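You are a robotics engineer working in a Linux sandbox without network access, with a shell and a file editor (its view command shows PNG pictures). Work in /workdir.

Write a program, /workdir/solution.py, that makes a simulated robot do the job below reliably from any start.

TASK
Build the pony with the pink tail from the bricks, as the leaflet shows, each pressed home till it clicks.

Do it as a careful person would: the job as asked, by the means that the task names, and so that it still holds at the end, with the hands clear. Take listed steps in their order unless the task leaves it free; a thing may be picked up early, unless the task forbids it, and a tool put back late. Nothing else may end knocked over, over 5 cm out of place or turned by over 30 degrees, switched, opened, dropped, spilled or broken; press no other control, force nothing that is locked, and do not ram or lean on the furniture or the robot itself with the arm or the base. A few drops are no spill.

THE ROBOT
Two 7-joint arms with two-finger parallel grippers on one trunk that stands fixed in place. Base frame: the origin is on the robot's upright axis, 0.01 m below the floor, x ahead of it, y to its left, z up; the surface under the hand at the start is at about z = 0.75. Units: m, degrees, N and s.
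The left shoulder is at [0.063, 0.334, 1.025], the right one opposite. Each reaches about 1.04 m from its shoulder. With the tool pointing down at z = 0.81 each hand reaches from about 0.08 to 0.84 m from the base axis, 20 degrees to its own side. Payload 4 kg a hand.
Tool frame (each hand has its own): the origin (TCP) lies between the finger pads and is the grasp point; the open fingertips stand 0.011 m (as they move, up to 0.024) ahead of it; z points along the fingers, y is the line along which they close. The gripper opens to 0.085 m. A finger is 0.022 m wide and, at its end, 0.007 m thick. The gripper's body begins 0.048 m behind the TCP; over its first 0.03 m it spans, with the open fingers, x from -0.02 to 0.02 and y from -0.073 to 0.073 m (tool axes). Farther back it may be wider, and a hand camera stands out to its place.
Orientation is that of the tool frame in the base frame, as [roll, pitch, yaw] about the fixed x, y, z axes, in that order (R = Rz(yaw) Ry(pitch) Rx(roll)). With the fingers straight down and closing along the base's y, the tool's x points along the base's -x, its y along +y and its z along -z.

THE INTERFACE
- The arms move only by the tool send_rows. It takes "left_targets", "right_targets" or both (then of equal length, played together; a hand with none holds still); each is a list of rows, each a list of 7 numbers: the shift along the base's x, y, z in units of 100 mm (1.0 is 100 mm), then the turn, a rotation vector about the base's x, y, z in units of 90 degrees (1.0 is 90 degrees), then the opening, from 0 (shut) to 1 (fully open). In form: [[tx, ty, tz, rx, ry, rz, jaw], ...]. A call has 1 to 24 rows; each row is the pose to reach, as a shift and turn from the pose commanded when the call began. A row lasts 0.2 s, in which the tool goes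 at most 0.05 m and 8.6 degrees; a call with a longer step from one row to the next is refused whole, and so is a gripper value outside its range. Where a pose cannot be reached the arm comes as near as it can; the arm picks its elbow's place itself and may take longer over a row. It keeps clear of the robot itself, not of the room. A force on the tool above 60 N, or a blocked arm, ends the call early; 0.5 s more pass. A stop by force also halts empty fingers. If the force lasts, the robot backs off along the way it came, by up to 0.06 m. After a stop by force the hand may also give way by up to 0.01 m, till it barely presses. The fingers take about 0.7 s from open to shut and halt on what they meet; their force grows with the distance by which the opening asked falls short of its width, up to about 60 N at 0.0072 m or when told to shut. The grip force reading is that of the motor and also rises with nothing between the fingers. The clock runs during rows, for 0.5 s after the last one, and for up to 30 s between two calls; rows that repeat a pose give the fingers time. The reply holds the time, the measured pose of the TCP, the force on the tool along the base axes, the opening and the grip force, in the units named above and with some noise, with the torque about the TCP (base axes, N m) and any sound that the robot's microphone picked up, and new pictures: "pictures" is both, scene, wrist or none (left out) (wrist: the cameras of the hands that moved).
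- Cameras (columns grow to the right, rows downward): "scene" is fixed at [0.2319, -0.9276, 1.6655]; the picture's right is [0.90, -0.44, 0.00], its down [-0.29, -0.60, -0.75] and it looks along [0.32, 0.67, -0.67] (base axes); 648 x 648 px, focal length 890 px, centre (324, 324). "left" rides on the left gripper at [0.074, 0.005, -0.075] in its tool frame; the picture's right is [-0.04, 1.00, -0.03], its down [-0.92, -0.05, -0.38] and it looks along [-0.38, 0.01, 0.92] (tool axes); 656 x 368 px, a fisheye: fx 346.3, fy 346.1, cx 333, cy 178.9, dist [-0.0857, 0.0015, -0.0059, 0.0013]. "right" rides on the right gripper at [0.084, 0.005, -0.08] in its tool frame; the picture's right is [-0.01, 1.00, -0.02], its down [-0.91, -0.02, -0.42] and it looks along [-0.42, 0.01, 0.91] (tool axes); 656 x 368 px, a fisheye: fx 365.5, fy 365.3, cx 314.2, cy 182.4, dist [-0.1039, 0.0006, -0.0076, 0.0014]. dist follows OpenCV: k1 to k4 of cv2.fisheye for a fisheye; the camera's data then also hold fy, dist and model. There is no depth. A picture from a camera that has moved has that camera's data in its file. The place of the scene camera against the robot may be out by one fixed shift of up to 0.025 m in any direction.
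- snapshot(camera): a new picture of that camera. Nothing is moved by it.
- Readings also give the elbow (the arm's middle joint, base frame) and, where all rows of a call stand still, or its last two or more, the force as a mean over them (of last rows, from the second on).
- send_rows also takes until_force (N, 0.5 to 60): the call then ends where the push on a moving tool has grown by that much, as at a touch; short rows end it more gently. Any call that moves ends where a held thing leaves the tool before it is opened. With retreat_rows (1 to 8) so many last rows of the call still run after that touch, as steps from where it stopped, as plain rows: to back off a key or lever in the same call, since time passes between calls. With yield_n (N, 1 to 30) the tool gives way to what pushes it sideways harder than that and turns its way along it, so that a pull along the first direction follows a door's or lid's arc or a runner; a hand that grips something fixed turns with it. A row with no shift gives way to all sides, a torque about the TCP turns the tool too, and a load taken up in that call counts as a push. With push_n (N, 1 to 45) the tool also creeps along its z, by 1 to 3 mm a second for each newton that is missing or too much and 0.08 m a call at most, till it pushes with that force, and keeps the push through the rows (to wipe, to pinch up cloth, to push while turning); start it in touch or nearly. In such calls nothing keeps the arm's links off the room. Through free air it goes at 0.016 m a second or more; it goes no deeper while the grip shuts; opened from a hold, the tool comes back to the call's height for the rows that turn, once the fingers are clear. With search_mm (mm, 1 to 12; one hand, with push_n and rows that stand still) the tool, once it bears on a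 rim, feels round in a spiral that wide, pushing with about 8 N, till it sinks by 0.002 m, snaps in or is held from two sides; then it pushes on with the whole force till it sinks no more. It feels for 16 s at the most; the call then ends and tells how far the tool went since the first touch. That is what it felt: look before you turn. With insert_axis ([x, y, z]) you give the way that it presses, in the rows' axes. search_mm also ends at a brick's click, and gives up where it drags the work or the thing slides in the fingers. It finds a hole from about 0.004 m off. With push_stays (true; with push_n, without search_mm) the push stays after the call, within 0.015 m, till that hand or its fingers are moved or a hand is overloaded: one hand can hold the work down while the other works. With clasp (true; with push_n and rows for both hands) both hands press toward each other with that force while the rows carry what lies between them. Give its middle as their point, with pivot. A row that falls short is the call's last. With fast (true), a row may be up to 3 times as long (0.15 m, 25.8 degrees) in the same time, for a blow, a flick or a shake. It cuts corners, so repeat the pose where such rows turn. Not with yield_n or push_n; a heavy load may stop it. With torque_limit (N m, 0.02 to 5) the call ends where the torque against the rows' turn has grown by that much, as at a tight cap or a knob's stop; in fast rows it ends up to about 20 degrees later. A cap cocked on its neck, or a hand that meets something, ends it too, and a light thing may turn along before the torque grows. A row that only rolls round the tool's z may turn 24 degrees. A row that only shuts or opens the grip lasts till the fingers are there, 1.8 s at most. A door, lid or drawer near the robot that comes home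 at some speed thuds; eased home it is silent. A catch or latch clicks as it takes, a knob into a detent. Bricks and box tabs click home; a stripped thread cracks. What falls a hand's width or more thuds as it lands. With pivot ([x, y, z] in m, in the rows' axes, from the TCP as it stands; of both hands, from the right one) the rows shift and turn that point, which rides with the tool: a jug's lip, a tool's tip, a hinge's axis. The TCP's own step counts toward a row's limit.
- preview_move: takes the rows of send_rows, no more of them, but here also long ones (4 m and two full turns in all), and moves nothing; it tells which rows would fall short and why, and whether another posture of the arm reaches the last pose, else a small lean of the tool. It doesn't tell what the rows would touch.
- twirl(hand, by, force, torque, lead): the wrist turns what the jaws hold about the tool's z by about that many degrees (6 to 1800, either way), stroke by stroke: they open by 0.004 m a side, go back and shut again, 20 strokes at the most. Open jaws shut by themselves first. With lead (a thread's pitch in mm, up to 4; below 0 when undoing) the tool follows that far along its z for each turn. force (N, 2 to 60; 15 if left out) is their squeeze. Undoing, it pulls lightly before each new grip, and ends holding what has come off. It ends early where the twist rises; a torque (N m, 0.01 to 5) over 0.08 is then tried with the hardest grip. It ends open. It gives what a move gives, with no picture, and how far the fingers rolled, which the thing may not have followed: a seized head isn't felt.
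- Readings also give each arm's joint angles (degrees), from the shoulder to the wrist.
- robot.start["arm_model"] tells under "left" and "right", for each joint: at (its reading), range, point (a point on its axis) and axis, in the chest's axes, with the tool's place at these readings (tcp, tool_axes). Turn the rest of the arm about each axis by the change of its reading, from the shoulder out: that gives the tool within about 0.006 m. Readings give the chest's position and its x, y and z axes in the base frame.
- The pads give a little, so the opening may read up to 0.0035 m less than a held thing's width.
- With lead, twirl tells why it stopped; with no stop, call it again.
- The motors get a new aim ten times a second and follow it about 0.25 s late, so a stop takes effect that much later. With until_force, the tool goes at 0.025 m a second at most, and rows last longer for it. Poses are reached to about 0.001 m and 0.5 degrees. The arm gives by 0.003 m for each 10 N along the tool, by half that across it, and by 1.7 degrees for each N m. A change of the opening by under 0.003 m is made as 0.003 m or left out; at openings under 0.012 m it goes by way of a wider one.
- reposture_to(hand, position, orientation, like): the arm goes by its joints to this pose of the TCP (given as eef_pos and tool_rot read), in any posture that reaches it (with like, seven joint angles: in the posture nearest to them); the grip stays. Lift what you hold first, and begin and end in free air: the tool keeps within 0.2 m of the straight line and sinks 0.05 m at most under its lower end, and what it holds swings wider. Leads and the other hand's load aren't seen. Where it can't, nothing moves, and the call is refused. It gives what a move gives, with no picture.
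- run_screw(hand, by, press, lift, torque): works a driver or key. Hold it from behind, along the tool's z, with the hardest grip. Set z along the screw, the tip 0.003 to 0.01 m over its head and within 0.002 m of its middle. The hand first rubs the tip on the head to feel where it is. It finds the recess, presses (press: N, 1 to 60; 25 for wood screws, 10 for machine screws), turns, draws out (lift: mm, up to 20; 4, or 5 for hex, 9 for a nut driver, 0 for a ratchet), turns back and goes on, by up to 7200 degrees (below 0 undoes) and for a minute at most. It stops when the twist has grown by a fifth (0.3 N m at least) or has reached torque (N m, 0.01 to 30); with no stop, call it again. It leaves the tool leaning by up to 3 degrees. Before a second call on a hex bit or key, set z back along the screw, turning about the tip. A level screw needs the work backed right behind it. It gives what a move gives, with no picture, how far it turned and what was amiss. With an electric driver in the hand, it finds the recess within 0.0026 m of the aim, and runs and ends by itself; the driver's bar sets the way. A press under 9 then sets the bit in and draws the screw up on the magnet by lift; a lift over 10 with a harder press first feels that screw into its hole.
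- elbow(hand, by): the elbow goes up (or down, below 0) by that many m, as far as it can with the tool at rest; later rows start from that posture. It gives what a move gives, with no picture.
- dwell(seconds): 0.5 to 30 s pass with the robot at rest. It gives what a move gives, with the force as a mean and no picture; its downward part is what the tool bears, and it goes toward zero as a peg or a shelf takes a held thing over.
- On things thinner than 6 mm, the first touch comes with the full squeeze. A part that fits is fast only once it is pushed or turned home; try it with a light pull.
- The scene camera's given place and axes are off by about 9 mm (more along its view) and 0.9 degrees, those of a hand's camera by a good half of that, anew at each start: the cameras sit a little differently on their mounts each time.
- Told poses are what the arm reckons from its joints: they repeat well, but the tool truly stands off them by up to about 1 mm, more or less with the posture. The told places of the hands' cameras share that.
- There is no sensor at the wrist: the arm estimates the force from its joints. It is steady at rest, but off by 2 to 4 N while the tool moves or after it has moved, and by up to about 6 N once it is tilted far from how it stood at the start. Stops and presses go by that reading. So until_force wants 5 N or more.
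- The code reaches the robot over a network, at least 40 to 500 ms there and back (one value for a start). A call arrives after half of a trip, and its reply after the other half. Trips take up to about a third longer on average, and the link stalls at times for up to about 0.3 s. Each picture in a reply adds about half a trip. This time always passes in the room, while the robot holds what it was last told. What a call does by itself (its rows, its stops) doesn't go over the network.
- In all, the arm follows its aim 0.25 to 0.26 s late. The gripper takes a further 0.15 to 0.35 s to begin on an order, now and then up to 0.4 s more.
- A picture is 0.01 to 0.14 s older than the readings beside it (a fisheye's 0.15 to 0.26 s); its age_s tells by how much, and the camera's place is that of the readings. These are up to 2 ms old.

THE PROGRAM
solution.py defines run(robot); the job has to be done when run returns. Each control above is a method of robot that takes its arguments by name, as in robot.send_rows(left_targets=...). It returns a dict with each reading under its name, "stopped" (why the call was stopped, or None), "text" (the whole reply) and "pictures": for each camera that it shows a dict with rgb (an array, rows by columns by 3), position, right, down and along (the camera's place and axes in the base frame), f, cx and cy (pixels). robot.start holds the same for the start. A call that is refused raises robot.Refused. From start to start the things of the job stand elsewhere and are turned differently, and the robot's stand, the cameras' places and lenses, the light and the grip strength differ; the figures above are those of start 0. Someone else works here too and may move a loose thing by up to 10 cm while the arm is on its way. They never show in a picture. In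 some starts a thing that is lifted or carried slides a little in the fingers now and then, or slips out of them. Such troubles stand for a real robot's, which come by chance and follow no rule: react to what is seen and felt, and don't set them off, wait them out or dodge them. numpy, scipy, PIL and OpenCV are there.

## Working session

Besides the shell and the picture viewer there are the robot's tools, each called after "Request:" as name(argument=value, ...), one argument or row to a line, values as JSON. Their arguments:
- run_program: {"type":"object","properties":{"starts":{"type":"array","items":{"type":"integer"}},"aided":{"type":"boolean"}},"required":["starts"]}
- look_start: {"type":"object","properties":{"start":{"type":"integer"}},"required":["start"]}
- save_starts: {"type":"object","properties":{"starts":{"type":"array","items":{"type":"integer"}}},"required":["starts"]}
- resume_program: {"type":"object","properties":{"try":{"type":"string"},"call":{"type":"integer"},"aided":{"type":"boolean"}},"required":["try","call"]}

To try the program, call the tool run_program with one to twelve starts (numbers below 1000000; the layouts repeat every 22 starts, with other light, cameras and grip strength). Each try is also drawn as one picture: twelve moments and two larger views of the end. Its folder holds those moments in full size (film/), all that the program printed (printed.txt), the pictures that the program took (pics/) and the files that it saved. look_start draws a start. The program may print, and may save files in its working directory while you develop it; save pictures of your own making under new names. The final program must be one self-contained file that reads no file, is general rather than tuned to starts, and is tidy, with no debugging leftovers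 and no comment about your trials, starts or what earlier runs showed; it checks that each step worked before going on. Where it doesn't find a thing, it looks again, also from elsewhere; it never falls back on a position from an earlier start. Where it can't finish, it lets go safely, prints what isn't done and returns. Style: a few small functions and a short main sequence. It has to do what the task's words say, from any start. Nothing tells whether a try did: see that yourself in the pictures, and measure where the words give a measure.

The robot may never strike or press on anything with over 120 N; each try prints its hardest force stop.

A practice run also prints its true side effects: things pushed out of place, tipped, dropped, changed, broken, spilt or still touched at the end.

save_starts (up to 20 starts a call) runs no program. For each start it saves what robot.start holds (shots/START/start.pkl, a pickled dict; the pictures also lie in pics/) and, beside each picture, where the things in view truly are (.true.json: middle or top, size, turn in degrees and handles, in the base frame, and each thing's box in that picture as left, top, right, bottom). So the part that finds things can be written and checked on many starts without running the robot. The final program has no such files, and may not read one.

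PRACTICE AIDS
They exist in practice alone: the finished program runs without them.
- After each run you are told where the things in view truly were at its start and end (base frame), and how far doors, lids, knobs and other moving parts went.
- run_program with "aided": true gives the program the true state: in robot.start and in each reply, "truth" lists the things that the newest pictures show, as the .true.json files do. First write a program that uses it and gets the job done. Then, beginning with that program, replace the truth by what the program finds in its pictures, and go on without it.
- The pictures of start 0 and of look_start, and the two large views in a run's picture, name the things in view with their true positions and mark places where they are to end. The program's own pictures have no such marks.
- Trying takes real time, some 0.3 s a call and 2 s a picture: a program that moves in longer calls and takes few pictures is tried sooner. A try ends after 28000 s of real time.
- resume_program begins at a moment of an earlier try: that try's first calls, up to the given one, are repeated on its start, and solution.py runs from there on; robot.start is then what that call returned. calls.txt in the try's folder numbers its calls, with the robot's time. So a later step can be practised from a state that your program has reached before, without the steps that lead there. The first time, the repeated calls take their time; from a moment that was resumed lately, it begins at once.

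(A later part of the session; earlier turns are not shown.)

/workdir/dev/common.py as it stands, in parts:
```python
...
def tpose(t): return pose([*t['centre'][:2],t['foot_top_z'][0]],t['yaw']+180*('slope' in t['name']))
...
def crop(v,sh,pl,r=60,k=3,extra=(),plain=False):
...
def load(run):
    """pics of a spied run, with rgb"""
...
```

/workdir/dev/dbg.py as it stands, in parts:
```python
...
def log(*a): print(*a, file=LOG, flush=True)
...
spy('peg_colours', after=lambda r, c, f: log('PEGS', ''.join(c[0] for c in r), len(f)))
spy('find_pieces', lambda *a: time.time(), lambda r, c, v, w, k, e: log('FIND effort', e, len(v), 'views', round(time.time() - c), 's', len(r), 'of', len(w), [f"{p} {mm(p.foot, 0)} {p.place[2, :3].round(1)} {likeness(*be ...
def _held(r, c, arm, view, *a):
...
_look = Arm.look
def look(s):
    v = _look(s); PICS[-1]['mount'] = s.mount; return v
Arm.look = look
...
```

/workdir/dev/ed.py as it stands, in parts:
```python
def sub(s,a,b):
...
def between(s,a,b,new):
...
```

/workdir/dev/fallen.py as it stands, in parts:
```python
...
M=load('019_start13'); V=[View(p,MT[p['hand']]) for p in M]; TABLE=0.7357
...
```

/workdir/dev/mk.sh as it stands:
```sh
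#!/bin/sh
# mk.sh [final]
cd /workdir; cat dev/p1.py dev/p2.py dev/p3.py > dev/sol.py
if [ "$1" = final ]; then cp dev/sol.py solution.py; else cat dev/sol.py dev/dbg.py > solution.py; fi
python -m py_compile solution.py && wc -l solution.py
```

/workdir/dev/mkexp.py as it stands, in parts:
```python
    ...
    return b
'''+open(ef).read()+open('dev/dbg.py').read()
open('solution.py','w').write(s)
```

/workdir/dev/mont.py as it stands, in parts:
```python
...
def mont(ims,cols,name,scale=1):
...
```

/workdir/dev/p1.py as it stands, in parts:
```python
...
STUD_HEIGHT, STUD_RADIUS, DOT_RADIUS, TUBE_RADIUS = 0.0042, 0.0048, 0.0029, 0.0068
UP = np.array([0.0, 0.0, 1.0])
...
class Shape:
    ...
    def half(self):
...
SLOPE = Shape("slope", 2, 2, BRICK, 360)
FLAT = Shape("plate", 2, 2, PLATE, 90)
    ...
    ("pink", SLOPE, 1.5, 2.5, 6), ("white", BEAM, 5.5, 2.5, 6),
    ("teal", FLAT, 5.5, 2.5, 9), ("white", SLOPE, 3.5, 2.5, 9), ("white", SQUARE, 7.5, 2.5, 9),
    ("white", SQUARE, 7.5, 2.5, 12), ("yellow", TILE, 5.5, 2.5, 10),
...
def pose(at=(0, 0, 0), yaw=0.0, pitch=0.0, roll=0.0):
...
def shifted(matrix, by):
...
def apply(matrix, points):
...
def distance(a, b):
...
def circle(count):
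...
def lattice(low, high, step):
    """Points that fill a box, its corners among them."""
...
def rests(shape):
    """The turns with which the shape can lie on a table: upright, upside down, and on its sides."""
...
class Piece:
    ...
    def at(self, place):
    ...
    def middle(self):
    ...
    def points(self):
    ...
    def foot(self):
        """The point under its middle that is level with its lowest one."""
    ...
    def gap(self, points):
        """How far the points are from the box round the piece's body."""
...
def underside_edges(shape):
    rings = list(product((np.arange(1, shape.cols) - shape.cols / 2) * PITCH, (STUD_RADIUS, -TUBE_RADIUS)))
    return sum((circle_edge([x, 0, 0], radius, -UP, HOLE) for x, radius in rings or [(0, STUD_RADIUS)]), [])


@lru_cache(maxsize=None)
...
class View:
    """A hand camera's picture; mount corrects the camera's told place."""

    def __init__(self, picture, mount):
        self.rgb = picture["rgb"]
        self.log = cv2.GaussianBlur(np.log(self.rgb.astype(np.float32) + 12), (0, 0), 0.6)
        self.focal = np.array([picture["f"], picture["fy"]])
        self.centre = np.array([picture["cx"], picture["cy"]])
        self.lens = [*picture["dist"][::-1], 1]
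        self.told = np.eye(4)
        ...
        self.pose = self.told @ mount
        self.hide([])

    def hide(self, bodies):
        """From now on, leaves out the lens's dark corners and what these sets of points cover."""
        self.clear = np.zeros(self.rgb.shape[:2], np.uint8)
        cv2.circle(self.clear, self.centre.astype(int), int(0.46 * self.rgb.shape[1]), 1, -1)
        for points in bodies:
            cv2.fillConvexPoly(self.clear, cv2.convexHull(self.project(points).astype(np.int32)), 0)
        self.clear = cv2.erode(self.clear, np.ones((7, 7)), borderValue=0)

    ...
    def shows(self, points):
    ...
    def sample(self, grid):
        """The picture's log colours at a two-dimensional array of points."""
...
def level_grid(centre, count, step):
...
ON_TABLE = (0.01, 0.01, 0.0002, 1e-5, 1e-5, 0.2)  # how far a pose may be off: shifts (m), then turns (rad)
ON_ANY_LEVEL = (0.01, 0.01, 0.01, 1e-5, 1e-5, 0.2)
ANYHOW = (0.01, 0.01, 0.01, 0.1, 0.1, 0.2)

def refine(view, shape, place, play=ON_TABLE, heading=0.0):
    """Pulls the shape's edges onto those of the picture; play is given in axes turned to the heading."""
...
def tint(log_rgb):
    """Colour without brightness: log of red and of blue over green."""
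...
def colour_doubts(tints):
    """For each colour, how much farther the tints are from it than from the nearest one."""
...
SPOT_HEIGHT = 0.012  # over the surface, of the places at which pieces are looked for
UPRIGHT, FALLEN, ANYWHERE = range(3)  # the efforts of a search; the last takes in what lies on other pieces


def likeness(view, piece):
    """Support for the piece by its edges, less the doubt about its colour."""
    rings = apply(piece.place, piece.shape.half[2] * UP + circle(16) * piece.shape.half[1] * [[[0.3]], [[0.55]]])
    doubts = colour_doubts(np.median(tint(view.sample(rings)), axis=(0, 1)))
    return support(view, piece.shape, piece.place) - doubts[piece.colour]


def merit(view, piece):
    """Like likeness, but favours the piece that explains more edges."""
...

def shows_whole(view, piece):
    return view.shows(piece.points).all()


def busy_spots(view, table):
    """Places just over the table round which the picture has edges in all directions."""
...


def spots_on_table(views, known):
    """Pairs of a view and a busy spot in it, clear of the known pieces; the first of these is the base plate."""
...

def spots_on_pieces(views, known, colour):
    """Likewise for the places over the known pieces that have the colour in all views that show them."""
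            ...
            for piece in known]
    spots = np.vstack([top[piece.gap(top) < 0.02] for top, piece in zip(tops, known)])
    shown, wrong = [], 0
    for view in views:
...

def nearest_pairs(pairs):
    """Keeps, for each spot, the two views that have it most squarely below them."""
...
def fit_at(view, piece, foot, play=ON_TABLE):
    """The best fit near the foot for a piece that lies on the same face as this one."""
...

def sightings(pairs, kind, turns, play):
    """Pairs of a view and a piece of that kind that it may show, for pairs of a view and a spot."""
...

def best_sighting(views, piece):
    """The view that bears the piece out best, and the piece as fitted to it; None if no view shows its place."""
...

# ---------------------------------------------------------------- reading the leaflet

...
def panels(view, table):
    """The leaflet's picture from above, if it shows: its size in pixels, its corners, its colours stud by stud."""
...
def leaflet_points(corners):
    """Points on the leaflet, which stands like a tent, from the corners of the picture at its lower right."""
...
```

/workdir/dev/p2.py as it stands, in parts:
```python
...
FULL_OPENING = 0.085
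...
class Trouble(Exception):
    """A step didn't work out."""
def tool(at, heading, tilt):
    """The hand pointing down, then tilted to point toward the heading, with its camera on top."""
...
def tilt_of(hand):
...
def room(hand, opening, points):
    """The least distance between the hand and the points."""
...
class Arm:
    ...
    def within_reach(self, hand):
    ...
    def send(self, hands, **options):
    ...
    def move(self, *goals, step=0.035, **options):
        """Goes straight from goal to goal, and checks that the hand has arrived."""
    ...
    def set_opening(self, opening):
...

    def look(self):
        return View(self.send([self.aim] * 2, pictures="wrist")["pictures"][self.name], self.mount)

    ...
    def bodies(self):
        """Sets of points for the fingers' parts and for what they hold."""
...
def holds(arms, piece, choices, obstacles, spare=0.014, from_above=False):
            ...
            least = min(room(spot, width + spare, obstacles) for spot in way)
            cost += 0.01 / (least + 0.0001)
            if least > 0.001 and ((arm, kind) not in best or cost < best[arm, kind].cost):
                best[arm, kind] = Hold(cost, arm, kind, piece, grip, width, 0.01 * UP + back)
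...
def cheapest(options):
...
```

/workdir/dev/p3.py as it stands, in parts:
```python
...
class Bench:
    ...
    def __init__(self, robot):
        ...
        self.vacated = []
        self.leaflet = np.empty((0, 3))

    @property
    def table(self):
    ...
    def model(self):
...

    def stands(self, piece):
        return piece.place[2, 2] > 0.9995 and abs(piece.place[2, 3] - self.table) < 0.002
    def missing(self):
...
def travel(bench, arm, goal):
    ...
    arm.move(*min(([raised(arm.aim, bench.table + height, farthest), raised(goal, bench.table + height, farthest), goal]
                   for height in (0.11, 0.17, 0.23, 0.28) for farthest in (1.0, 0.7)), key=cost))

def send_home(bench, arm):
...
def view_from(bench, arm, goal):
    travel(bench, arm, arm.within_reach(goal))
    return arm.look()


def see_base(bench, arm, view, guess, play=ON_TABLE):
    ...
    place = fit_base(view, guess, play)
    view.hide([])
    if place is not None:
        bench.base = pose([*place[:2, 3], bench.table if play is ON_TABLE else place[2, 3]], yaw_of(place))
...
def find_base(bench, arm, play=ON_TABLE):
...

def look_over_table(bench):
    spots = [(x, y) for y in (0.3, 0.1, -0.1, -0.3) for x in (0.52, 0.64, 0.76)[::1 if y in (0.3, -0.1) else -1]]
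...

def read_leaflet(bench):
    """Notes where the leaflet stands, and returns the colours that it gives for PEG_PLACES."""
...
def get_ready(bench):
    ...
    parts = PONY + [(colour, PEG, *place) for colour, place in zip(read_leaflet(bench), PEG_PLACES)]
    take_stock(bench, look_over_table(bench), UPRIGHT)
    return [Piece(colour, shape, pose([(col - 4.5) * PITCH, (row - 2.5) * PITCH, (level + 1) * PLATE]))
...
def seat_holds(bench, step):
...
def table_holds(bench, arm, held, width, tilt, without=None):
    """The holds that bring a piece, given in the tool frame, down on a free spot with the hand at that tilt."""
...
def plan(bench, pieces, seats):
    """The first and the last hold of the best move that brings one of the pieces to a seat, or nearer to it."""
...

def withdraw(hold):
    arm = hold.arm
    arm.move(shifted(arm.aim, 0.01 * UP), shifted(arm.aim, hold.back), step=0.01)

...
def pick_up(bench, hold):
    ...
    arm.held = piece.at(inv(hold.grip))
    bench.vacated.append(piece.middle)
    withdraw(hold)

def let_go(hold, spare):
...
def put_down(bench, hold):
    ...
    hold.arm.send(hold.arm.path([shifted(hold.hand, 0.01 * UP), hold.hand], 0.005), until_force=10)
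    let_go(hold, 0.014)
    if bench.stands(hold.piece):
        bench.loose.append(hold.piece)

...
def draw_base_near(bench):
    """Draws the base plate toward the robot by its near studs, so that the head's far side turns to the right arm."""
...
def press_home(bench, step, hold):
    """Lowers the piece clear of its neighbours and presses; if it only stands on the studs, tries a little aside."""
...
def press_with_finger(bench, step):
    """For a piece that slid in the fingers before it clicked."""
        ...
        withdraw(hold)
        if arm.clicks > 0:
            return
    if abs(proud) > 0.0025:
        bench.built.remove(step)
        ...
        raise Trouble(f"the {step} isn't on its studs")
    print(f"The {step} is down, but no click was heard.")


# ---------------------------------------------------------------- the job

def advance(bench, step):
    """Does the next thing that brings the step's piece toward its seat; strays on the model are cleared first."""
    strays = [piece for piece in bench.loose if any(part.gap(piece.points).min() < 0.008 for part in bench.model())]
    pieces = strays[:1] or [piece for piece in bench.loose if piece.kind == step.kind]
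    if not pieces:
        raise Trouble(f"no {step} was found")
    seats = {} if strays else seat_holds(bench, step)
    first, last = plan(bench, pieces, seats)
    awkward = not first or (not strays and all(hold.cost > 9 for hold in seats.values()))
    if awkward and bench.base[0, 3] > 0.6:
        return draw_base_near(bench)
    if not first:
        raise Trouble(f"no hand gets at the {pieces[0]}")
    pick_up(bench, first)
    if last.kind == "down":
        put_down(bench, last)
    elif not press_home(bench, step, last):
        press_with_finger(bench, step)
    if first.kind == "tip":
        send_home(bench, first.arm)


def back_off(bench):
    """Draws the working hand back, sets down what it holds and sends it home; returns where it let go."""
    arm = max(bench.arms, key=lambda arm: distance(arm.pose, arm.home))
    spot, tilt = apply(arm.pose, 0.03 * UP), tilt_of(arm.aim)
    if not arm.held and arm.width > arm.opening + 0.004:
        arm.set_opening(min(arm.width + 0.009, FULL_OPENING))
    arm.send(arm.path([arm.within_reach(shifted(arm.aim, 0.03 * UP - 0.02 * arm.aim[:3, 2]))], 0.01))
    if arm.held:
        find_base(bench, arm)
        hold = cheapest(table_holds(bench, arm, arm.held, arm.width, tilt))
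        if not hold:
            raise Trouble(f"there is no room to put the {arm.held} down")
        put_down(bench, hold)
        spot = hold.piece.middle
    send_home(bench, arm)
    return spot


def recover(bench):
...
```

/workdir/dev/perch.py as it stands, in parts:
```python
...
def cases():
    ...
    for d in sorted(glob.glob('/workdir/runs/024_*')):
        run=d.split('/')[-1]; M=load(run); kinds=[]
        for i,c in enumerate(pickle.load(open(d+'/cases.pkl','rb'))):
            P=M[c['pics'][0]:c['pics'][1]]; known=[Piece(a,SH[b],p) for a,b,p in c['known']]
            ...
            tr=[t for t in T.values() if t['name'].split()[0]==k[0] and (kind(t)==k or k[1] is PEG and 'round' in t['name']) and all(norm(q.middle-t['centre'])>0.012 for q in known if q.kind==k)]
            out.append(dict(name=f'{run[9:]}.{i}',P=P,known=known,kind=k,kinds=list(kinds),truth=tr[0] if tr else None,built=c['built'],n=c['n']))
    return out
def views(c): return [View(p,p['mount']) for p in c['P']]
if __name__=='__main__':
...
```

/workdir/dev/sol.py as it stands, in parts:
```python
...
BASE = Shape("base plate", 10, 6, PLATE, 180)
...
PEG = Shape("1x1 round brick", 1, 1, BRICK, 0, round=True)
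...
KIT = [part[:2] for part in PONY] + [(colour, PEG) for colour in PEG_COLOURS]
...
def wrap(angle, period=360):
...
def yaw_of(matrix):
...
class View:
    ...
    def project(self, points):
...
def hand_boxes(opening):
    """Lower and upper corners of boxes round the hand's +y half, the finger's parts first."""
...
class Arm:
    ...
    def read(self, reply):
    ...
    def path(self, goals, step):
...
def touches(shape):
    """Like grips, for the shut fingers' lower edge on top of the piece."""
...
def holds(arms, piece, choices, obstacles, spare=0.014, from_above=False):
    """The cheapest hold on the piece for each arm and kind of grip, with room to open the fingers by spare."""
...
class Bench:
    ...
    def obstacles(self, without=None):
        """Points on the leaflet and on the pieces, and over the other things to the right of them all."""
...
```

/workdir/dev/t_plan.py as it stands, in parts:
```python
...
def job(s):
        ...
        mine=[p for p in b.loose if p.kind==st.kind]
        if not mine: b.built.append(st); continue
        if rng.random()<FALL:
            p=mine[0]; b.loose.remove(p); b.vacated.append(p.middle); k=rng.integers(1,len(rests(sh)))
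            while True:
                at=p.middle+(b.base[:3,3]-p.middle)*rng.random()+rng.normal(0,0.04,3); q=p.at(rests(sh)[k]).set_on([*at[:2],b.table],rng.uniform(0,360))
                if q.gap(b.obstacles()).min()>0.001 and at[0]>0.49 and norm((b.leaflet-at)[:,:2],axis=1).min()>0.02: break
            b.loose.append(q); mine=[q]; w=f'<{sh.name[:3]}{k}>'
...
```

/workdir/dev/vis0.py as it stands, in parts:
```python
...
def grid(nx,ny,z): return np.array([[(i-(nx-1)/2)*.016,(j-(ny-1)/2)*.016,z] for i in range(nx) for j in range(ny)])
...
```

```bash
cd /workdir && for i in 1 2 3; do cp dev/p$i.py dev/p${i}_v3.py; done; cat dev/ed.py; cat dev/t_fall.py; python - <<'E'
import sys; sys.path.insert(0,'dev')
s=open('dev/p1.py').read()
a=s.index('def best_sighting'); b=s.index('# ---------------------------------------------------------------- reading the leaflet')
s=s[:a]+'''def witnesses(views, piece):
    """Pairs of a near view that shows the piece's place and the piece as fitted to it, the likeliest first."""
    near = sorted((view for view in views if shows_whole(view, piece)), key=lambda view: norm(view.eye - piece.middle))
    pairs = [(view, piece.at(refine(view, piece.shape, piece.place))) for view in near[:5]]
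    pairs = [(view, seen if distance(seen.place, piece.place) < 0.004 else piece) for view, seen in pairs]
    return sorted(pairs, key=lambda pair: -likeness(*pair))


def overlap(piece, other):
    return any(b.gap(0.4 * a.middle + 0.6 * a.points).min() == 0 for a, b in permutations([piece, other]))


def find_pieces(views, wanted, known, effort):
    """Those of the wanted kinds of pieces on which two pictures agree, clear of the known pieces."""
    rated, least = [], LEAST[effort]
    pairs = nearest_pairs(spots_on_table(views, known))
    for kind in dict.fromkeys(wanted):
        turns = [pose()] if effort == UPRIGHT else rests(kind[1])
        perches = nearest_pairs(spots_on_pieces(views, known, kind[0])) if effort == ANYWHERE else []
        for view, piece in [*sightings(pairs, kind, turns, ON_TABLE), *sightings(perches, kind, turns, ASKEW)]:
            if likeness(view, piece) > least and not any(overlap(piece, other) for other in known):
                best = witnesses(views, piece)[:2]
                if len(best) == 2 and likeness(*best[0]) > least and likeness(*best[1]) > least - 0.1:
                    rated.append((sum(merit(*pair) for pair in best), piece))
    found, wanted = [], list(wanted)
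    for _, piece in sorted(rated, key=lambda entry: -entry[0]):
        if piece.kind in wanted and not any(overlap(piece, other) for other in found):
            found.append(piece)
            wanted.remove(piece.kind)
    return found


'''+s[b:]
s=s.replace("ANYHOW = (0.01","ASKEW = (0.01, 0.01, 0.0002, 0.03, 0.03, 0.2)\nANYHOW = (0.01")
s=s.replace("on other pieces\n","on other pieces\nLEAST = (0.46, 0.46, 0.3)\n")
s=s.replace('''    def __init__(self, picture, mount):
        self.rgb''','''    def __init__(self, picture, mount, bodies=()):
        self.rgb''').replace("        self.hide([])\n\n    def hide","        self.hide(bodies)\n\n    def hide")
open('dev/p1.py','w').write(s)
s=open('dev/perch.py').read()
s=s.replace("def views(c): return [View(p,p['mount']) for p in c['P']]","""def fingers(p): return [apply(p['tcp'],lattice(*box,1)*[1,s,1]) for box in hand_boxes(p['width'])[:3] for s in (1,-1)]
def views(c): return [View(p,p['mount'],fingers(p)+[c['leaflet']]) for p in c['P']]""")
s=s.replace("kinds=[]\n","kinds=[]; z=pickle.load(open(d+'/cases.pkl','rb'))[0]['known'][0][2][2,3]\n        L=leaflet_points([f for p in M[12:17] for f in panels(View(p,p['mount']),z)][-1][1]); L=L[L[:,2]>z+0.03]\n").replace("dict(name=","dict(leaflet=L,name=")
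open('dev/perch.py','w').write(s)
E
cat > dev/t_perch.py <<'E'
from perch import *
from multiprocessing import Pool
def desc(V,p,B): return f"{p} {np.round(apply(inv(B),p.middle)*1000)} tilt{np.degrees(np.arccos(p.place[2,2].clip(-1,1))):.0f} {[round(float(likeness(*w)),2) for w in witnesses(V,p)]}"
def job(run):
    o=[]; prev=[]
    for c in [c for c in C if c['name'].split('.')[0]==run]:
        V=views(c); t0=time.time(); B=c['known'][0].place; t=c['truth']
        F=find_pieces(V,[c['kind']],c['known']+prev,ANYWHERE); prev+=F
        o.append(f"{c['name']} {time.time()-t0:.0f}s {c['kind'][0]} {c['kind'][1].name} truth {t and (np.round(apply(inv(B),t['centre'])*1000).tolist(),t['tilt'])} => "+' '.join(desc(V,p,B) for p in F))
    return '\n'.join(o)
C=cases()
if __name__=='__main__':
    cv2.setNumThreads(1)
    print('\n'.join(Pool(2).map(job,sys.argv[1:] or sorted({c['name'].split('.')[0] for c in C}),1)))
E
dev/mk.sh; timeout 570 python dev/t_perch.py
```

```text
def sub(s,a,b):
    assert s.count(a)==1,(s.count(a),a); return s.replace(a,b)
def between(s,a,b,new):
    i=s.index(a); j=s.index(b,i) if b else len(s); return s[:i]+new+s[j:]
from fallen import *
KINDS=[('white',SQUARE),('white',SQUARE),('white',HEAD),('yellow',TILE),('red',PEG),('yellow',PEG),('yellow',PEG),('pink',SLOPE),('pink',SLOPE),('pink',ROUND),('white',SQUARE),('white',BEAM)]
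ims=[]
for (x,y),k in zip(SPOTS,KINDS):
    pt=np.array([x,y,TABLE]); vs=sorted((v for v in V if v.shows(pt+circle(8)*0.03).all()),key=lambda v:norm(v.eye-pt)); o=''
    for v in vs[:3:2]:
        t=time.time(); F=[fit_at(v,Piece(*k,r),pt) for r in rests(k[1])]; L=[round(1000*merit(v,f)) for f in F]; o+=f' {np.round(L,2)} {time.time()-t:.1f}s'
        ims.append(crop(v,k[1],F[np.argmax(L)].place,36,3))
    print(k[0],k[1].name,o)
mont(ims,8,'m.png')
1427 solution.py
17.0 2s purple 2x2 brick truth ([37.0, -35.0, 23.0], 0) => purple 2x2 brick [ 37. -35.  19.] tilt0 [0.79, 0.78, 0.77, 0.75, 0.52]
17.1 5s pink round brick truth ([-23.0, -25.0, 23.0], 0) => pink round brick [-23. -25.  19.] tilt0 [0.78, 0.77, 0.74, 0.7, 0.7]
17.2 35s white 2x2 brick truth ([-105.0, -97.0, 12.0], 0) => white 2x2 brick [-105.  -97.   10.] tilt0 [0.81, 0.76, 0.72, 0.69, 0.65]
28.0 35s white 2x2 brick truth ([-590.0, 86.0, 242.0], 4) => white 2x2 brick [ -30. -159.   32.] tilt1 [0.45, 0.37, 0.16, 0.03, -0.03]
28.1 5s pink slope truth ([-30.0, -119.0, 6.0], 140) => pink slope [ -30. -121.    8.] tilt141 [0.69, 0.68, 0.66, 0.55, 0.48]
28.2 2s teal plate truth ([20.0, -34.0, 16.0], 0) => teal plate [ 19. -34.  13.] tilt0 [0.76, 0.72, 0.69, 0.54, 0.53]
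29.0 2s purple 2x2 brick truth ([1.0, -7.0, 23.0], 0) => purple 2x2 brick [ 1. -8. 19.] tilt1 [0.79, 0.77, 0.76, 0.7, 0.56]
29.1 7s pink round brick truth ([50.0, -23.0, 23.0], 0) => pink round brick [ 49. -24.  19.] tilt1 [0.84, 0.83, 0.78, 0.75, 0.7]
29.2 40s white 2x2 brick truth ([30.0, -13.0, 46.0], 0) => white 2x2 brick [ 30. -13.  42.] tilt1 [0.84, 0.79, 0.79, 0.73, 0.7]
30.0 1s yellow 1x1 round brick truth None => yellow 1x1 round brick [-46. -42.  19.] tilt0 [0.65, 0.65, 0.61, 0.59, 0.53]
30.1 1s red 1x1 round brick truth None => red 1x1 round brick [-31. -34.  23.] tilt179 [0.38, 0.33, 0.3, 0.1, 0.07]
31.0 1s teal plate truth ([-5.0, -149.0, 6.0], 180) => teal plate [  -5. -149.    7.] tilt180 [0.78, 0.76, 0.75, 0.73, 0.67]
31.1 81s white slope truth ([-56.0, -151.0, 12.0], 0) => white slope [ -56. -151.   10.] tilt0 [0.63, 0.61, 0.55, 0.51, 0.42]
31.2 2s yellow tile truth ([-38.0, -7.0, 72.0], 1) => yellow tile [-38.  -7.  70.] tilt1 [0.84, 0.83, 0.81, 0.81, 0.76]
32.0 3s purple 2x2 brick truth None => purple 2x2 brick [  5. -33.  23.] tilt178 [0.86, 0.86, 0.83, 0.79, 0.61]
32.1 5s pink round brick truth ([190.0, -0.0, 16.0], 90) => pink round brick [-49.  -1.  38.] tilt0 [0.58, 0.43, 0.15, 0.14, 0.14]
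32.2 40s white 2x2 brick truth None => white 2x2 brick [ 9. 25. 23.] tilt179 [0.91, 0.91, 0.9, 0.89, 0.89]
34.0 5s pink round brick truth ([39.0, -6.0, 23.0], 0) => pink round brick [39. -7. 19.] tilt1 [0.79, 0.76, 0.7, 0.7, 0.63]
34.1 3s purple 2x2 brick truth ([-28.0, -29.0, 23.0], 0) => purple 2x2 brick [-27. -31.  19.] tilt2 [0.74, 0.71, 0.62, 0.6, 0.46]
34.2 40s white 2x2 brick truth ([-68.0, -20.0, 23.0], 0) => white 2x2 brick [-67. -20.  19.] tilt0 [0.77, 0.77, 0.76, 0.75, 0.74]
35.0 6s pink slope truth ([2.0, -78.0, 7.0], 140) => pink slope [  3. -80.   8.] tilt141 [0.78, 0.77, 0.77, 0.66, 0.66]
35.1 222s white 2x6 brick truth ([15.0, -20.0, 27.0], 90) => white 2x6 brick [ 17. -20.  25.] tilt90 [0.82, 0.81, 0.6, 0.47, 0.44]
35.2 1s teal plate truth ([39.0, -123.0, 5.0], 0) => teal plate [  39. -124.    3.] tilt0 [0.76, 0.62, 0.6, 0.6, 0.55]
36.0 3s purple 2x2 brick truth ([-13.0, -4.0, 23.0], 0) => purple 2x2 brick [-14.  -4.  19.] tilt0 [0.73, 0.72, 0.71, 0.69, 0.56]
36.1 5s pink round brick truth ([48.0, -115.0, 18.0], 126) => pink round brick [-51.  -1.  38.] tilt1 [0.55, 0.27, 0.26, 0.16, 0.05]
36.2 37s white 2x2 brick truth ([20.0, -12.0, 23.0], 0) => white 2x2 brick [ 17. -11.  19.] tilt1 [0.83, 0.78, 0.75, 0.73, 0.25]
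37.0 26s white 2x2 brick truth ([-315.0, -149.0, 12.0], 0) => white 2x2 brick [-315. -150.   10.] tilt0 [0.7, 0.66, 0.37, 0.34, 0.33]
37.1 2s yellow tile truth ([11.0, -40.0, 14.0], 0) => yellow tile [ 11. -41.  13.] tilt0 [0.84, 0.84, 0.82, 0.82, 0.23]
37.2 2s pink slope truth ([-412.0, -1045.0, -734.0], 140) => pink slope [-49.   0.  77.] tilt1 [0.53, 0.29, 0.28, 0.14, 0.09]
38.0 1s red 1x1 round brick truth None => red 1x1 round brick [ 59. -30.  19.] tilt0 [0.78, 0.64, 0.27, -0.26, -0.6]
38.1 1s yellow 1x1 round brick truth None => 
38.2 1s blue 1x1 round brick truth None => blue 1x1 round brick [-34. -38.  17.] tilt90 [0.67, 0.58, 0.58, 0.56, 0.48]
39.0 39s white 2x3 brick truth ([-136.0, -249.0, -724.0], 90) => white 2x3 brick [ 44.  -3. 115.] tilt1 [0.47, 0.29, 0.15, 0.0]
39.1 5s pink slope truth ([460.0, -151.0, -733.0], 140) => pink slope [-49.   6.  83.] tilt90 [0.58, 0.23, 0.21, 0.07, -0.08]
39.2 2s red 1x1 round brick truth None => red 1x1 round brick [  6. -87.   8.] tilt90 [0.62, 0.59, 0.56, 0.5, 0.49]
```

```bash
cd /workdir && cat > dev/t1.py <<'E'
from perch import *
C={c['name']:c for c in cases()}; ims=[]
for n,at in (('32.1',None),('36.1',None),('30.1',[-0.031,-0.034,0.02])):
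    c=C[n]; B=c['known'][0].place; pt=np.array(c['truth']['centre']) if at is None else apply(B,at)
    for v in sorted((v for v in views(c) if (np.abs(v.project(pt)-v.centre)<[300,170]).all()),key=lambda v:norm(v.eye-pt))[:5]:
        v.rgb=(v.rgb*(0.6+0.4*v.clear[...,None])).astype(np.uint8); ims.append(crop(v,PEG,pose(pt),r=50,k=3,plain=True))
mont(ims,5,'/workdir/m.png')
E
python dev/t1.py
```

```text
(no output)
```

View /workdir/m.png

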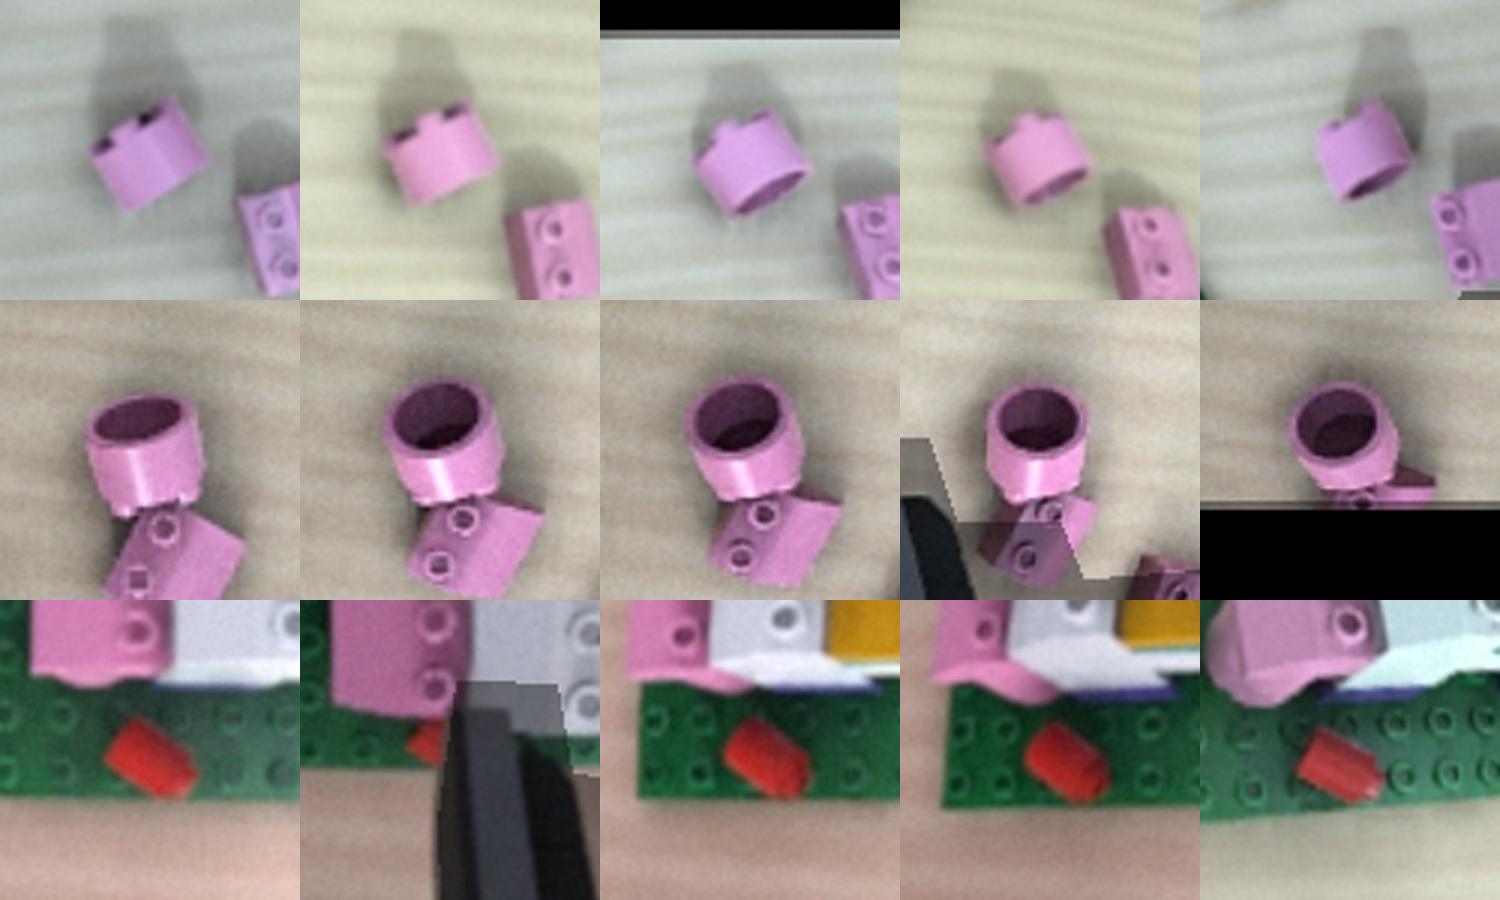

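```bash
cd /workdir && python - <<'E'
import sys; sys.path.insert(0,'dev')
from ed import *
s=open('dev/p1.py').read()
s=between(s,'UPRIGHT, FALLEN, ANYWHERE','\n\n\ndef likeness','UPRIGHT, FALLEN, PERCHED, LEANING = range(4)  # the poses that a search takes in, the commonest first')
s=sub(s,"rings or [(0, STUD_RADIUS)]), [])","rings), [])")
s=sub(s,"""(STUD_RADIUS, -TUBE_RADIUS)))
""","""(STUD_RADIUS, -TUBE_RADIUS)))
    if shape.round:
        rings = [(0, shape.half[0] - 0.0027)]
""")
s=between(s,'def spots_on_pieces','    shown, wrong','''def spots_by_pieces(views, known, colour):
    """Likewise for the places on and beside the known pieces that have the colour in all views that show them."""
    grids = [(piece, level_grid(np.array([*piece.middle[:2], floor + SPOT_HEIGHT]), 27, 0.008))
             for piece in known for floor in (known[0].foot[2], piece.points[:, 2].max() - 0.001)]
    spots = np.vstack([grid[piece.gap(grid) < 0.02] for piece, grid in grids])
''')
s=between(s,'def witnesses','# ---------------------------------------------------------------- reading the leaflet','''def witnesses(views, piece):
    """The three near views that bear the piece out best, each with the piece as fitted to it."""
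    near = sorted((view for view in views if view.shows(piece.points).all()), key=lambda view: norm(view.eye - piece.middle))
    pairs = [(view, piece.at(refine(view, piece.shape, piece.place))) for view in near[:5]]
    pairs = [(view, seen if distance(seen.place, piece.place) < 0.004 else piece) for view, seen in pairs]
    return sorted(pairs, key=lambda pair: -likeness(*pair))[:3]


def overlap(piece, other):
    return any(b.gap(0.4 * a.middle + 0.6 * a.points).min() == 0 for a, b in permutations([piece, other]))


def find_pieces(views, wanted, known, effort):
    """Those of the wanted kinds of pieces on which several pictures agree, clear of the known pieces."""
    rated, apart = [], spots_on_table(views, known)
    for colour, shape in dict.fromkeys(wanted):
        pairs = nearest_pairs(apart) + nearest_pairs(spots_by_pieces(views, known, colour) if effort > FALLEN else [])
        for view, piece in sightings(pairs, colour, shape, effort):
            if likeness(view, piece) > 0.4 and not any(overlap(piece, other) for other in known):
                best = witnesses(views, piece)
                if len(best) > 1 and np.mean([likeness(*pair) for pair in best]) > 0.43:
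                    rated.append((np.mean([merit(*pair) for pair in best]), piece))
    found, wanted = [], list(wanted)
    for _, piece in sorted(rated, key=lambda entry: -entry[0]):
        if piece.kind in wanted and not any(overlap(piece, other) for other in found):
            found.append(piece)
            wanted.remove(piece.kind)
    return found


''')
s=between(s,'def sightings','def witnesses','''def sightings(pairs, colour, shape, effort):
    """Pairs of a view and a piece of that kind that it may show, for pairs of a view and a spot."""
    turns = {UPRIGHT: [pose()], LEANING: [pose(pitch=tilt) for tilt in (30, 60, 120, 150)]}.get(effort, rests(shape))
    play = ASKEW if effort > FALLEN else ON_TABLE
    for (view, spot), turn in product(pairs, turns):
        if np.median(colour_doubts(tint(view.sample(spot - 0.004 * UP + circle(8)[None] * 0.005)))[colour]) < 0.15:
            yield view, fit_at(view, Piece(colour, shape, turn), spot - SPOT_HEIGHT * UP, play)


''')
s=between(s,'def shows_whole','def busy_spots','')
open('dev/p1.py','w').write(s)
s=open('dev/t_perch.py').read()
s=sub(s,"""        F=find_pieces(V,[c['kind']],c['known']+prev,ANYWHERE); prev+=F
""","""        prev=[p for p in prev if likeness(*witnesses(V,p)[0])>0.3]; tt=''
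        for e in (FALLEN,PERCHED,LEANING):
            F=find_pieces(V,[c['kind']],c['known']+prev,e); tt+=f'{time.time()-t0:.0f}/'
            if F: break
        prev+=F
""").replace("{time.time()-t0:.0f}s {c","{tt} {c").replace("o.append(f","print(f").replace("for p in F))\n","for p in F),flush=True)\n")
open('dev/t_perch.py','w').write(s)
E
dev/mk.sh; timeout 1700 python dev/t_perch.py > /tmp/tp.txt 2>&1; sort /tmp/tp.txt
```

```text
1424 solution.py
Still running in the background as job /tmp/bash_jobs.1000/a9d07b038dce (pid 7562).
```

```bash
cd /workdir && python - <<'E'
import sys; sys.path.insert(0,'dev')
from ed import *
s=open('dev/p1.py').read()
s=sub(s,"    def __init__(self, picture, mount, bodies=()):","    def __init__(self, picture, mount, bodies=()):")
s=sub(s,"        for points in bodies:\n","        for points in filter(len, bodies):\n")
s=sub(s,'("teal", FLAT, 5.5, 2.5, 9), ("white", SLOPE, 3.5, 2.5, 9),','("white", SLOPE, 3.5, 2.5, 9), ("teal", FLAT, 5.5, 2.5, 9),')
open('dev/p1.py','w').write(s)
s=open('dev/p2.py').read()
s=sub(s,"""    def look(self):
        return View(self.send([self.aim] * 2, pictures="wrist")["pictures"][self.name], self.mount)""","""    def look(self, hidden=()):
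        return View(self.send([self.aim] * 2, pictures="wrist")["pictures"][self.name], self.mount, hidden)""")
s=sub(s,"""            cost += 0.01 / (least + 0.0001)
""","""            scrapes = room(hand, width - 0.004, obstacles) < 0.001
            cost += 0.01 / (least + 0.0001) + 4 * scrapes
""")
open('dev/p2.py','w').write(s)
s=open('dev/p3.py').read()
s=sub(s,"""        self.leaflet = np.empty((0, 3))
""","""        self.leaflet = np.empty((0, 3))
        self.focus = self.base[:3, 3]  # where a hand was last at work
""")
s=sub(s,"for height in (0.11, 0.17,","for height in (0.085, 0.11, 0.17,")
s=sub(s,"    return arm.look()\n","    return arm.look(arm.bodies() + [bench.leaflet[bench.leaflet[:, 2] > bench.table + 0.03]])\n")
s=sub(s,"    view.hide([])\n","")
s=between(s,"def look_over_table","def read_leaflet",'''def look_down(bench, arm, x, y):
    return view_from(bench, arm, tool([x, y, bench.table + 0.21], 0, 24 if x < 0.75 else 32))


def look_over_table(bench, ahead=0.0, aside=0.0):
    return [look_down(bench, bench.arms[y < 0], x + ahead, y + aside * np.sign(y))
            for y in (0.3, 0.1, -0.1, -0.3) for x in (0.52, 0.64, 0.76)[::1 if y in (0.3, -0.1) else -1]]


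def look_around(bench, spot):
    middle = np.clip([spot[0] - 0.04, spot[1]], [0.52, -0.4], [0.76, 0.4])
    return [look_down(bench, bench.arms[int(spot[1] < 0)], x, y)
            for x, y in middle + [(-0.05, 0.06), (0.04, 0.06), (0.04, -0.06), (-0.05, -0.06)]]


def take_stock(bench, views, efforts):
    """Forgets the loose pieces that the views don't bear out, and looks for the missing ones."""
    bench.loose = [piece for piece in bench.loose if all(likeness(*pair) > 0.35 for pair in witnesses(views, piece)[:1])]
    for effort in efforts:
        if bench.missing():
            bench.loose += find_pieces(views, bench.missing(), bench.model() + bench.loose, effort)


''')
s=sub(s,"take_stock(bench, look_over_table(bench), UPRIGHT)","take_stock(bench, look_over_table(bench), [UPRIGHT])")
s=sub(s,"""def withdraw(hold):
    arm = hold.arm
    arm.move(shifted(arm.aim, 0.01 * UP), shifted(arm.aim, hold.back), step=0.01)""","""def withdraw(hold, part=1.0):
    arm = hold.arm
    arm.move(shifted(arm.aim, 0.01 * UP), shifted(arm.aim, part * hold.back), step=0.01)""")
s=sub(s,"""    bench.vacated.append(piece.middle)
    withdraw(hold)""","""    bench.vacated.append(piece.middle)
    withdraw(hold, 0.6)""")
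s=sub(s,"""    let_go(hold, 0.014)
""","""    let_go(hold, 0.014)
    bench.focus = hold.piece.middle
""")
s=sub(s,"""        if arm.clicks > 0:
            return
""","""        if arm.clicks > 0:
            return True
""")
s=sub(s,"""but no click was heard.")
""","""but no click was heard.")
    return True
""")
s=between(s,"def advance","def run",'''def advance(bench, step):
    """Does the next thing that brings the step's piece toward its seat, and tells whether it is home now."""
    if step in bench.built:
        return press_with_finger(bench, step)
    strays = [piece for piece in bench.loose if bench.gap_to_model(piece) < 0.008]
    pieces = strays[:1] or [piece for piece in bench.loose if piece.kind == step.kind]
    seats = {} if strays else seat_holds(bench, step)
    first, last = plan(bench, pieces, seats)
    awkward = not strays and all(hold.cost > 9 for hold in seats.values())
    if (awkward or (not first and bench.gap_to_model(pieces[0]) < 0.06)) and bench.base[0, 3] > 0.6:
        draw_base_near(bench)
        return False
    if not first:
        bench.loose.remove(pieces[0])
        raise Trouble(f"no hand gets at the {pieces[0]}")
    pick_up(bench, first)
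    if last.kind != "down":
        return press_home(bench, step, last)
    put_down(bench, last)
    if first.kind == "tip":
        send_home(bench, first.arm)
    return False


def back_off(bench):
    """Draws the working hand back, sets down what it holds and sends it home."""
    for arm in bench.arms:
        if distance(arm.pose, arm.home) < 0.02:
            continue
        bench.focus, tilt = apply(arm.pose, 0.03 * UP), tilt_of(arm.aim)
        if not arm.held and arm.width > arm.opening + 0.004:
            arm.set_opening(min(arm.width + 0.009, FULL_OPENING))
        arm.send(arm.path([arm.within_reach(shifted(arm.aim, 0.03 * UP - 0.02 * arm.aim[:3, 2]))], 0.01))
        if arm.held:
            find_base(bench, arm)
            hold = cheapest(table_holds(bench, arm, arm.held, arm.width, tilt))
            if not hold:
                raise Trouble(f"there is no room to put the {arm.held} down")
            put_down(bench, hold)
        send_home(bench, arm)


def recover(bench):
    """Backs off and looks again, first where the hand was and then, while a piece is missing, everywhere."""
    back_off(bench)
    find_base(bench, bench.arms[int(bench.focus[1] < 0)])
    views = look_around(bench, bench.focus)
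    take_stock(bench, views, [FALLEN])
    for offset in [(0, 0), (-0.07, 0.1), (0.04, -0.09)]:
        if bench.missing():
            views += look_over_table(bench, *offset)
            take_stock(bench, views, [FALLEN, PERCHED, LEANING])


def add(bench, step):
    upset = False
    for _ in range(18):
        try:
            if upset or step.kind in bench.missing():
                recover(bench)
            upset = False
            if step not in bench.built and all(piece.kind != step.kind for piece in bench.loose):
                break
            if advance(bench, step):
                return
        except Trouble as trouble:
            print(f"Trying again: {trouble}.")
            upset = True
    raise Trouble(f"the {step} " + ("wasn't found" if step.kind in bench.missing() else "couldn't be pressed home"))


''')
s=sub(s,"""    def stands(self""","""    def gap_to_model(self, piece):
        return min(part.gap(piece.points).min() for part in self.model())

    def stands(self""")
open('dev/p3.py','w').write(s)
s=open('dev/dbg.py').read()
s=sub(s,"likeness(*best_sighting(v, p)):.2f}","[round(float(likeness(*q)), 2) for q in witnesses(v, p)]}")
s=sub(s,"def look(s):\n    v = _look(s);","def look(s, *a):\n    v = _look(s, *a);")
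open('dev/dbg.py','w').write(s)
E
sort /tmp/tp.txt
```

```text
17.0 1/4/ purple 2x2 brick truth ([37.0, -35.0, 23.0], 0) => purple 2x2 brick [ 37. -35.  19.] tilt0 [0.8, 0.78, 0.78]
17.1 2/8/ pink round brick truth ([-23.0, -25.0, 23.0], 0) => pink round brick [-23. -25.  19.] tilt0 [0.78, 0.77, 0.74]
17.2 10/ white 2x2 brick truth ([-105.0, -97.0, 12.0], 0) => white 2x2 brick [-105.  -97.   10.] tilt0 [0.81, 0.76, 0.72]
28.0 10/93/250/ white 2x2 brick truth ([-590.0, 86.0, 242.0], 4) => 
28.1 4/ pink slope truth ([-30.0, -119.0, 6.0], 140) => pink slope [ -30. -121.    8.] tilt141 [0.69, 0.68, 0.66]
28.2 1/3/ teal plate truth ([20.0, -34.0, 16.0], 0) => teal plate [ 19. -34.  13.] tilt0 [0.76, 0.72, 0.68]
29.0 1/3/ purple 2x2 brick truth ([1.0, -7.0, 23.0], 0) => purple 2x2 brick [ 1. -8. 19.] tilt1 [0.79, 0.76, 0.76]
29.1 3/20/ pink round brick truth ([50.0, -23.0, 23.0], 0) => pink round brick [ 49. -24.  19.] tilt1 [0.84, 0.83, 0.78]
29.2 9/96/ white 2x2 brick truth ([30.0, -13.0, 46.0], 0) => white 2x2 brick [ 30. -13.  42.] tilt1 [0.84, 0.79, 0.79]
30.0 1/3/ yellow 1x1 round brick truth None => yellow 1x1 round brick [-46. -42.  19.] tilt0 [0.65, 0.65, 0.59]
30.1 1/2/ red 1x1 round brick truth None => red 1x1 round brick [-31. -35.  17.] tilt90 [0.59, 0.56, 0.53]
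31.0 1/ teal plate truth ([-5.0, -149.0, 6.0], 180) => teal plate [  -5. -149.    7.] tilt180 [0.78, 0.76, 0.75]
31.1 19/ white slope truth ([-56.0, -151.0, 12.0], 0) => white slope [ -56. -151.   10.] tilt0 [0.63, 0.61, 0.55]
31.2 1/3/ yellow tile truth ([-38.0, -7.0, 72.0], 1) => yellow tile [-39.  -8.  70.] tilt1 [0.84, 0.83, 0.81]
32.0 1/6/ purple 2x2 brick truth None => purple 2x2 brick [  5. -33.  23.] tilt178 [0.86, 0.86, 0.83]
32.1 4/ pink round brick truth ([190.0, -0.0, 16.0], 90) => pink round brick [189.  -2.  16.] tilt90 [0.64, 0.61, 0.59]
32.2 6/102/ white 2x2 brick truth None => white 2x2 brick [ 8. 26. 23.] tilt179 [0.91, 0.9, 0.9]
34.0 1/7/ pink round brick truth ([39.0, -6.0, 23.0], 0) => pink round brick [39. -7. 19.] tilt1 [0.79, 0.76, 0.7]
34.1 1/4/ purple 2x2 brick truth ([-28.0, -29.0, 23.0], 0) => purple 2x2 brick [-27. -31.  19.] tilt2 [0.75, 0.71, 0.63]
34.2 9/102/ white 2x2 brick truth ([-68.0, -20.0, 23.0], 0) => white 2x2 brick [-67. -20.  19.] tilt0 [0.77, 0.77, 0.76]
35.0 4/ pink slope truth ([2.0, -78.0, 7.0], 140) => pink slope [  3. -80.   8.] tilt141 [0.78, 0.77, 0.77]
36.0 1/4/ purple 2x2 brick truth ([-13.0, -4.0, 23.0], 0) => purple 2x2 brick [-14.  -4.  19.] tilt0 [0.73, 0.71, 0.7]
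36.1 1/ pink round brick truth ([48.0, -115.0, 18.0], 126) => pink round brick [  45. -107.   14.] tilt180 [0.59, 0.42, 0.36]
36.2 7/100/ white 2x2 brick truth ([20.0, -12.0, 23.0], 0) => white 2x2 brick [ 17. -11.  19.] tilt1 [0.83, 0.78, 0.75]
37.0 9/ white 2x2 brick truth ([-315.0, -149.0, 12.0], 0) => white 2x2 brick [-315. -150.   10.] tilt0 [0.7, 0.66, 0.37]
37.1 1/4/ yellow tile truth ([11.0, -40.0, 14.0], 0) => yellow tile [ 11. -41.  13.] tilt0 [0.84, 0.84, 0.82]
37.2 1/3/6/ pink slope truth ([-412.0, -1045.0, -734.0], 140) => 
38.0 1/2/ red 1x1 round brick truth None => red 1x1 round brick [ 59. -31.  23.] tilt180 [0.71, 0.66, 0.59]
38.1 1/2/4/ yellow 1x1 round brick truth None => 
38.2 1/2/ blue 1x1 round brick truth None => blue 1x1 round brick [-34. -38.  17.] tilt90 [0.67, 0.58, 0.58]
```

```bash
cd /workdir && grep -E '^3[59]' /tmp/tp.txt; dev/mk.sh; cat > dev/t_det2.py <<'E'
from perch import *
from multiprocessing import Pool
import re
def job(run):
    M=load(run); log=open(f'runs/{run}/log.txt').read(); t0=time.time()
    ms=re.findall(r'MOUNT \[.*?\] (\[.*?\]) (\S+)',log); B=pose(np.mean([eval(m[0]) for m in ms],axis=0)/1000,float(ms[-1][1]))
    n=int(re.findall(r'#(\d+)',log.split('PEGS')[0])[-1]); P=[p for p in M if p['n']>n][:12]
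    L=leaflet_points([f for p in M[12:17] if p['n']<=n for f in panels(View(p,p['mount']),B[2,3])][-1][1]); L=L[L[:,2]>B[2,3]+0.03]
    V=views(dict(P=P,leaflet=L)); T={(t['name'],tuple(t['centre'])):t for p in P for t in p['truth'] if 'base' not in t['name']}
    F=find_pieces(V,KIT,[Piece('green',BASE,B)],UPRIGHT); W=[witnesses(V,f) for f in F]; sc=[np.mean([likeness(*q) for q in w]) for w in W]; i=np.argmin(sc)
    o=f'{run} {time.time()-t0:.0f}s n={len(F)} min {sc[i]:.2f} {F[i]} {F[i].middle.round(2)} witnesses {min(map(len,W))}'
    for t in [Piece(*kind(t),tpose(t)) for t in T.values()]:
        m=[f for f in F if f.kind==t.kind and norm(f.middle-t.middle)<0.005 and abs(wrap(yaw_of(f.place)-yaw_of(t.place),f.shape.period or 1))<6]
        if not m: o+=f'\n   MISSING {t} {t.middle.round(2)} {[round(float(likeness(*q)),2) for q in witnesses(V,t)]}'
    print(o,flush=True)
if __name__=='__main__':
    cv2.setNumThreads(1)
    Pool(2).map(job,[os.path.basename(d) for g in sys.argv[1:] for d in sorted(glob.glob('runs/'+g))],1)
E
python - <<'E'
s=open('dev/t_plan.py').read()
s=s.replace("""        b.built.append(st)
        if ('<'""","""        b.built.append(st)
        if not FALL and sh is not PEG:
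            q=st.at(b.base@st.place); ob=b.obstacles(); h=cheapest(holds(b.arms,q,touches(sh),ob[q.gap(ob)>0.005],0).values())
            if not h or h.cost>9: o.append(f'{i}:touch{h and round(h.cost)}')
            if i in (9,12): o.append(f'[{i}:{w}]')
        if ('<'""")
open('dev/t_plan.py','w').write(s)
E
python dev/t_plan.py 0
```

```text
35.0 4/ pink slope truth ([2.0, -78.0, 7.0], 140) => pink slope [  3. -80.   8.] tilt141 [0.78, 0.77, 0.77]
39.0 16/95/186/ white 2x3 brick truth ([-136.0, -249.0, -724.0], 90) => 
39.1 4/10/14/ pink slope truth ([460.0, -151.0, -733.0], 140) => 
39.2 1/ red 1x1 round brick truth None => red 1x1 round brick [  6. -87.   8.] tilt90 [0.62, 0.59, 0.56]
35.1 48/469/ white 2x6 brick truth ([15.0, -20.0, 27.0], 90) => white 2x6 brick [ 17. -20.  25.] tilt90 [0.81, 0.69, 0.69]
35.2 1/ teal plate truth ([39.0, -123.0, 5.0], 0) => teal plate [  39. -124.    3.] tilt0 [0.76, 0.62, 0.6]
1439 solution.py
0 6s [9:r34:3] [12:r18:6]
1 7s [9:l26:4] [12:l10:6]
2 5s [9:l26:6] [12:l42:4]
3 5s [9:l26:4] [12:l42:5]
4 3s [9:l26:4] [12:l42:4]
5 5s [9:l26:4] [12:l42:6]
6 4s [9:l26:4] [12:l42:4]
7 4s [9:r34:4] [12:l42:5]
8 4s [9:l26:2] [12:l10:3]
9 7s [9:l26:4] [12:l42:5]
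10 11s [9:l18:2] [12:l10:3]
11 10s [9:l18:2] [12:l10:3]
12 9s [9:l18:2] [12:l10:3]
13 5s [9:r34:6] 12:touchNone [12:l42:11]
14 4s [9:l26:4] [12:l42:5]
15 6s [9:r34:4] [12:r26:10]
16 6s [9:r34:4] 12:touchNone [12:r34:10]
17 11s 2:lP50>l34:3 [9:r50:10] 12:touchNone [12:r34:12] 17:l18>r34:8
18 5s [9:l26:5] [12:l42:4]
19 8s [9:l26:6] [12:l42:5]
20 9s [9:l26:2] [12:l42:6]
21 5s [9:l26:2] [12:l10:8]
```

```bash
cd /workdir && timeout 1700 python dev/t_det2.py '020_*' '024_*' '016_*' > /tmp/td.txt 2>&1; cat /tmp/td.txt
```

```text
Still running in the background as job /tmp/bash_jobs.1000/43379fc6dd90 (pid 7692).
```

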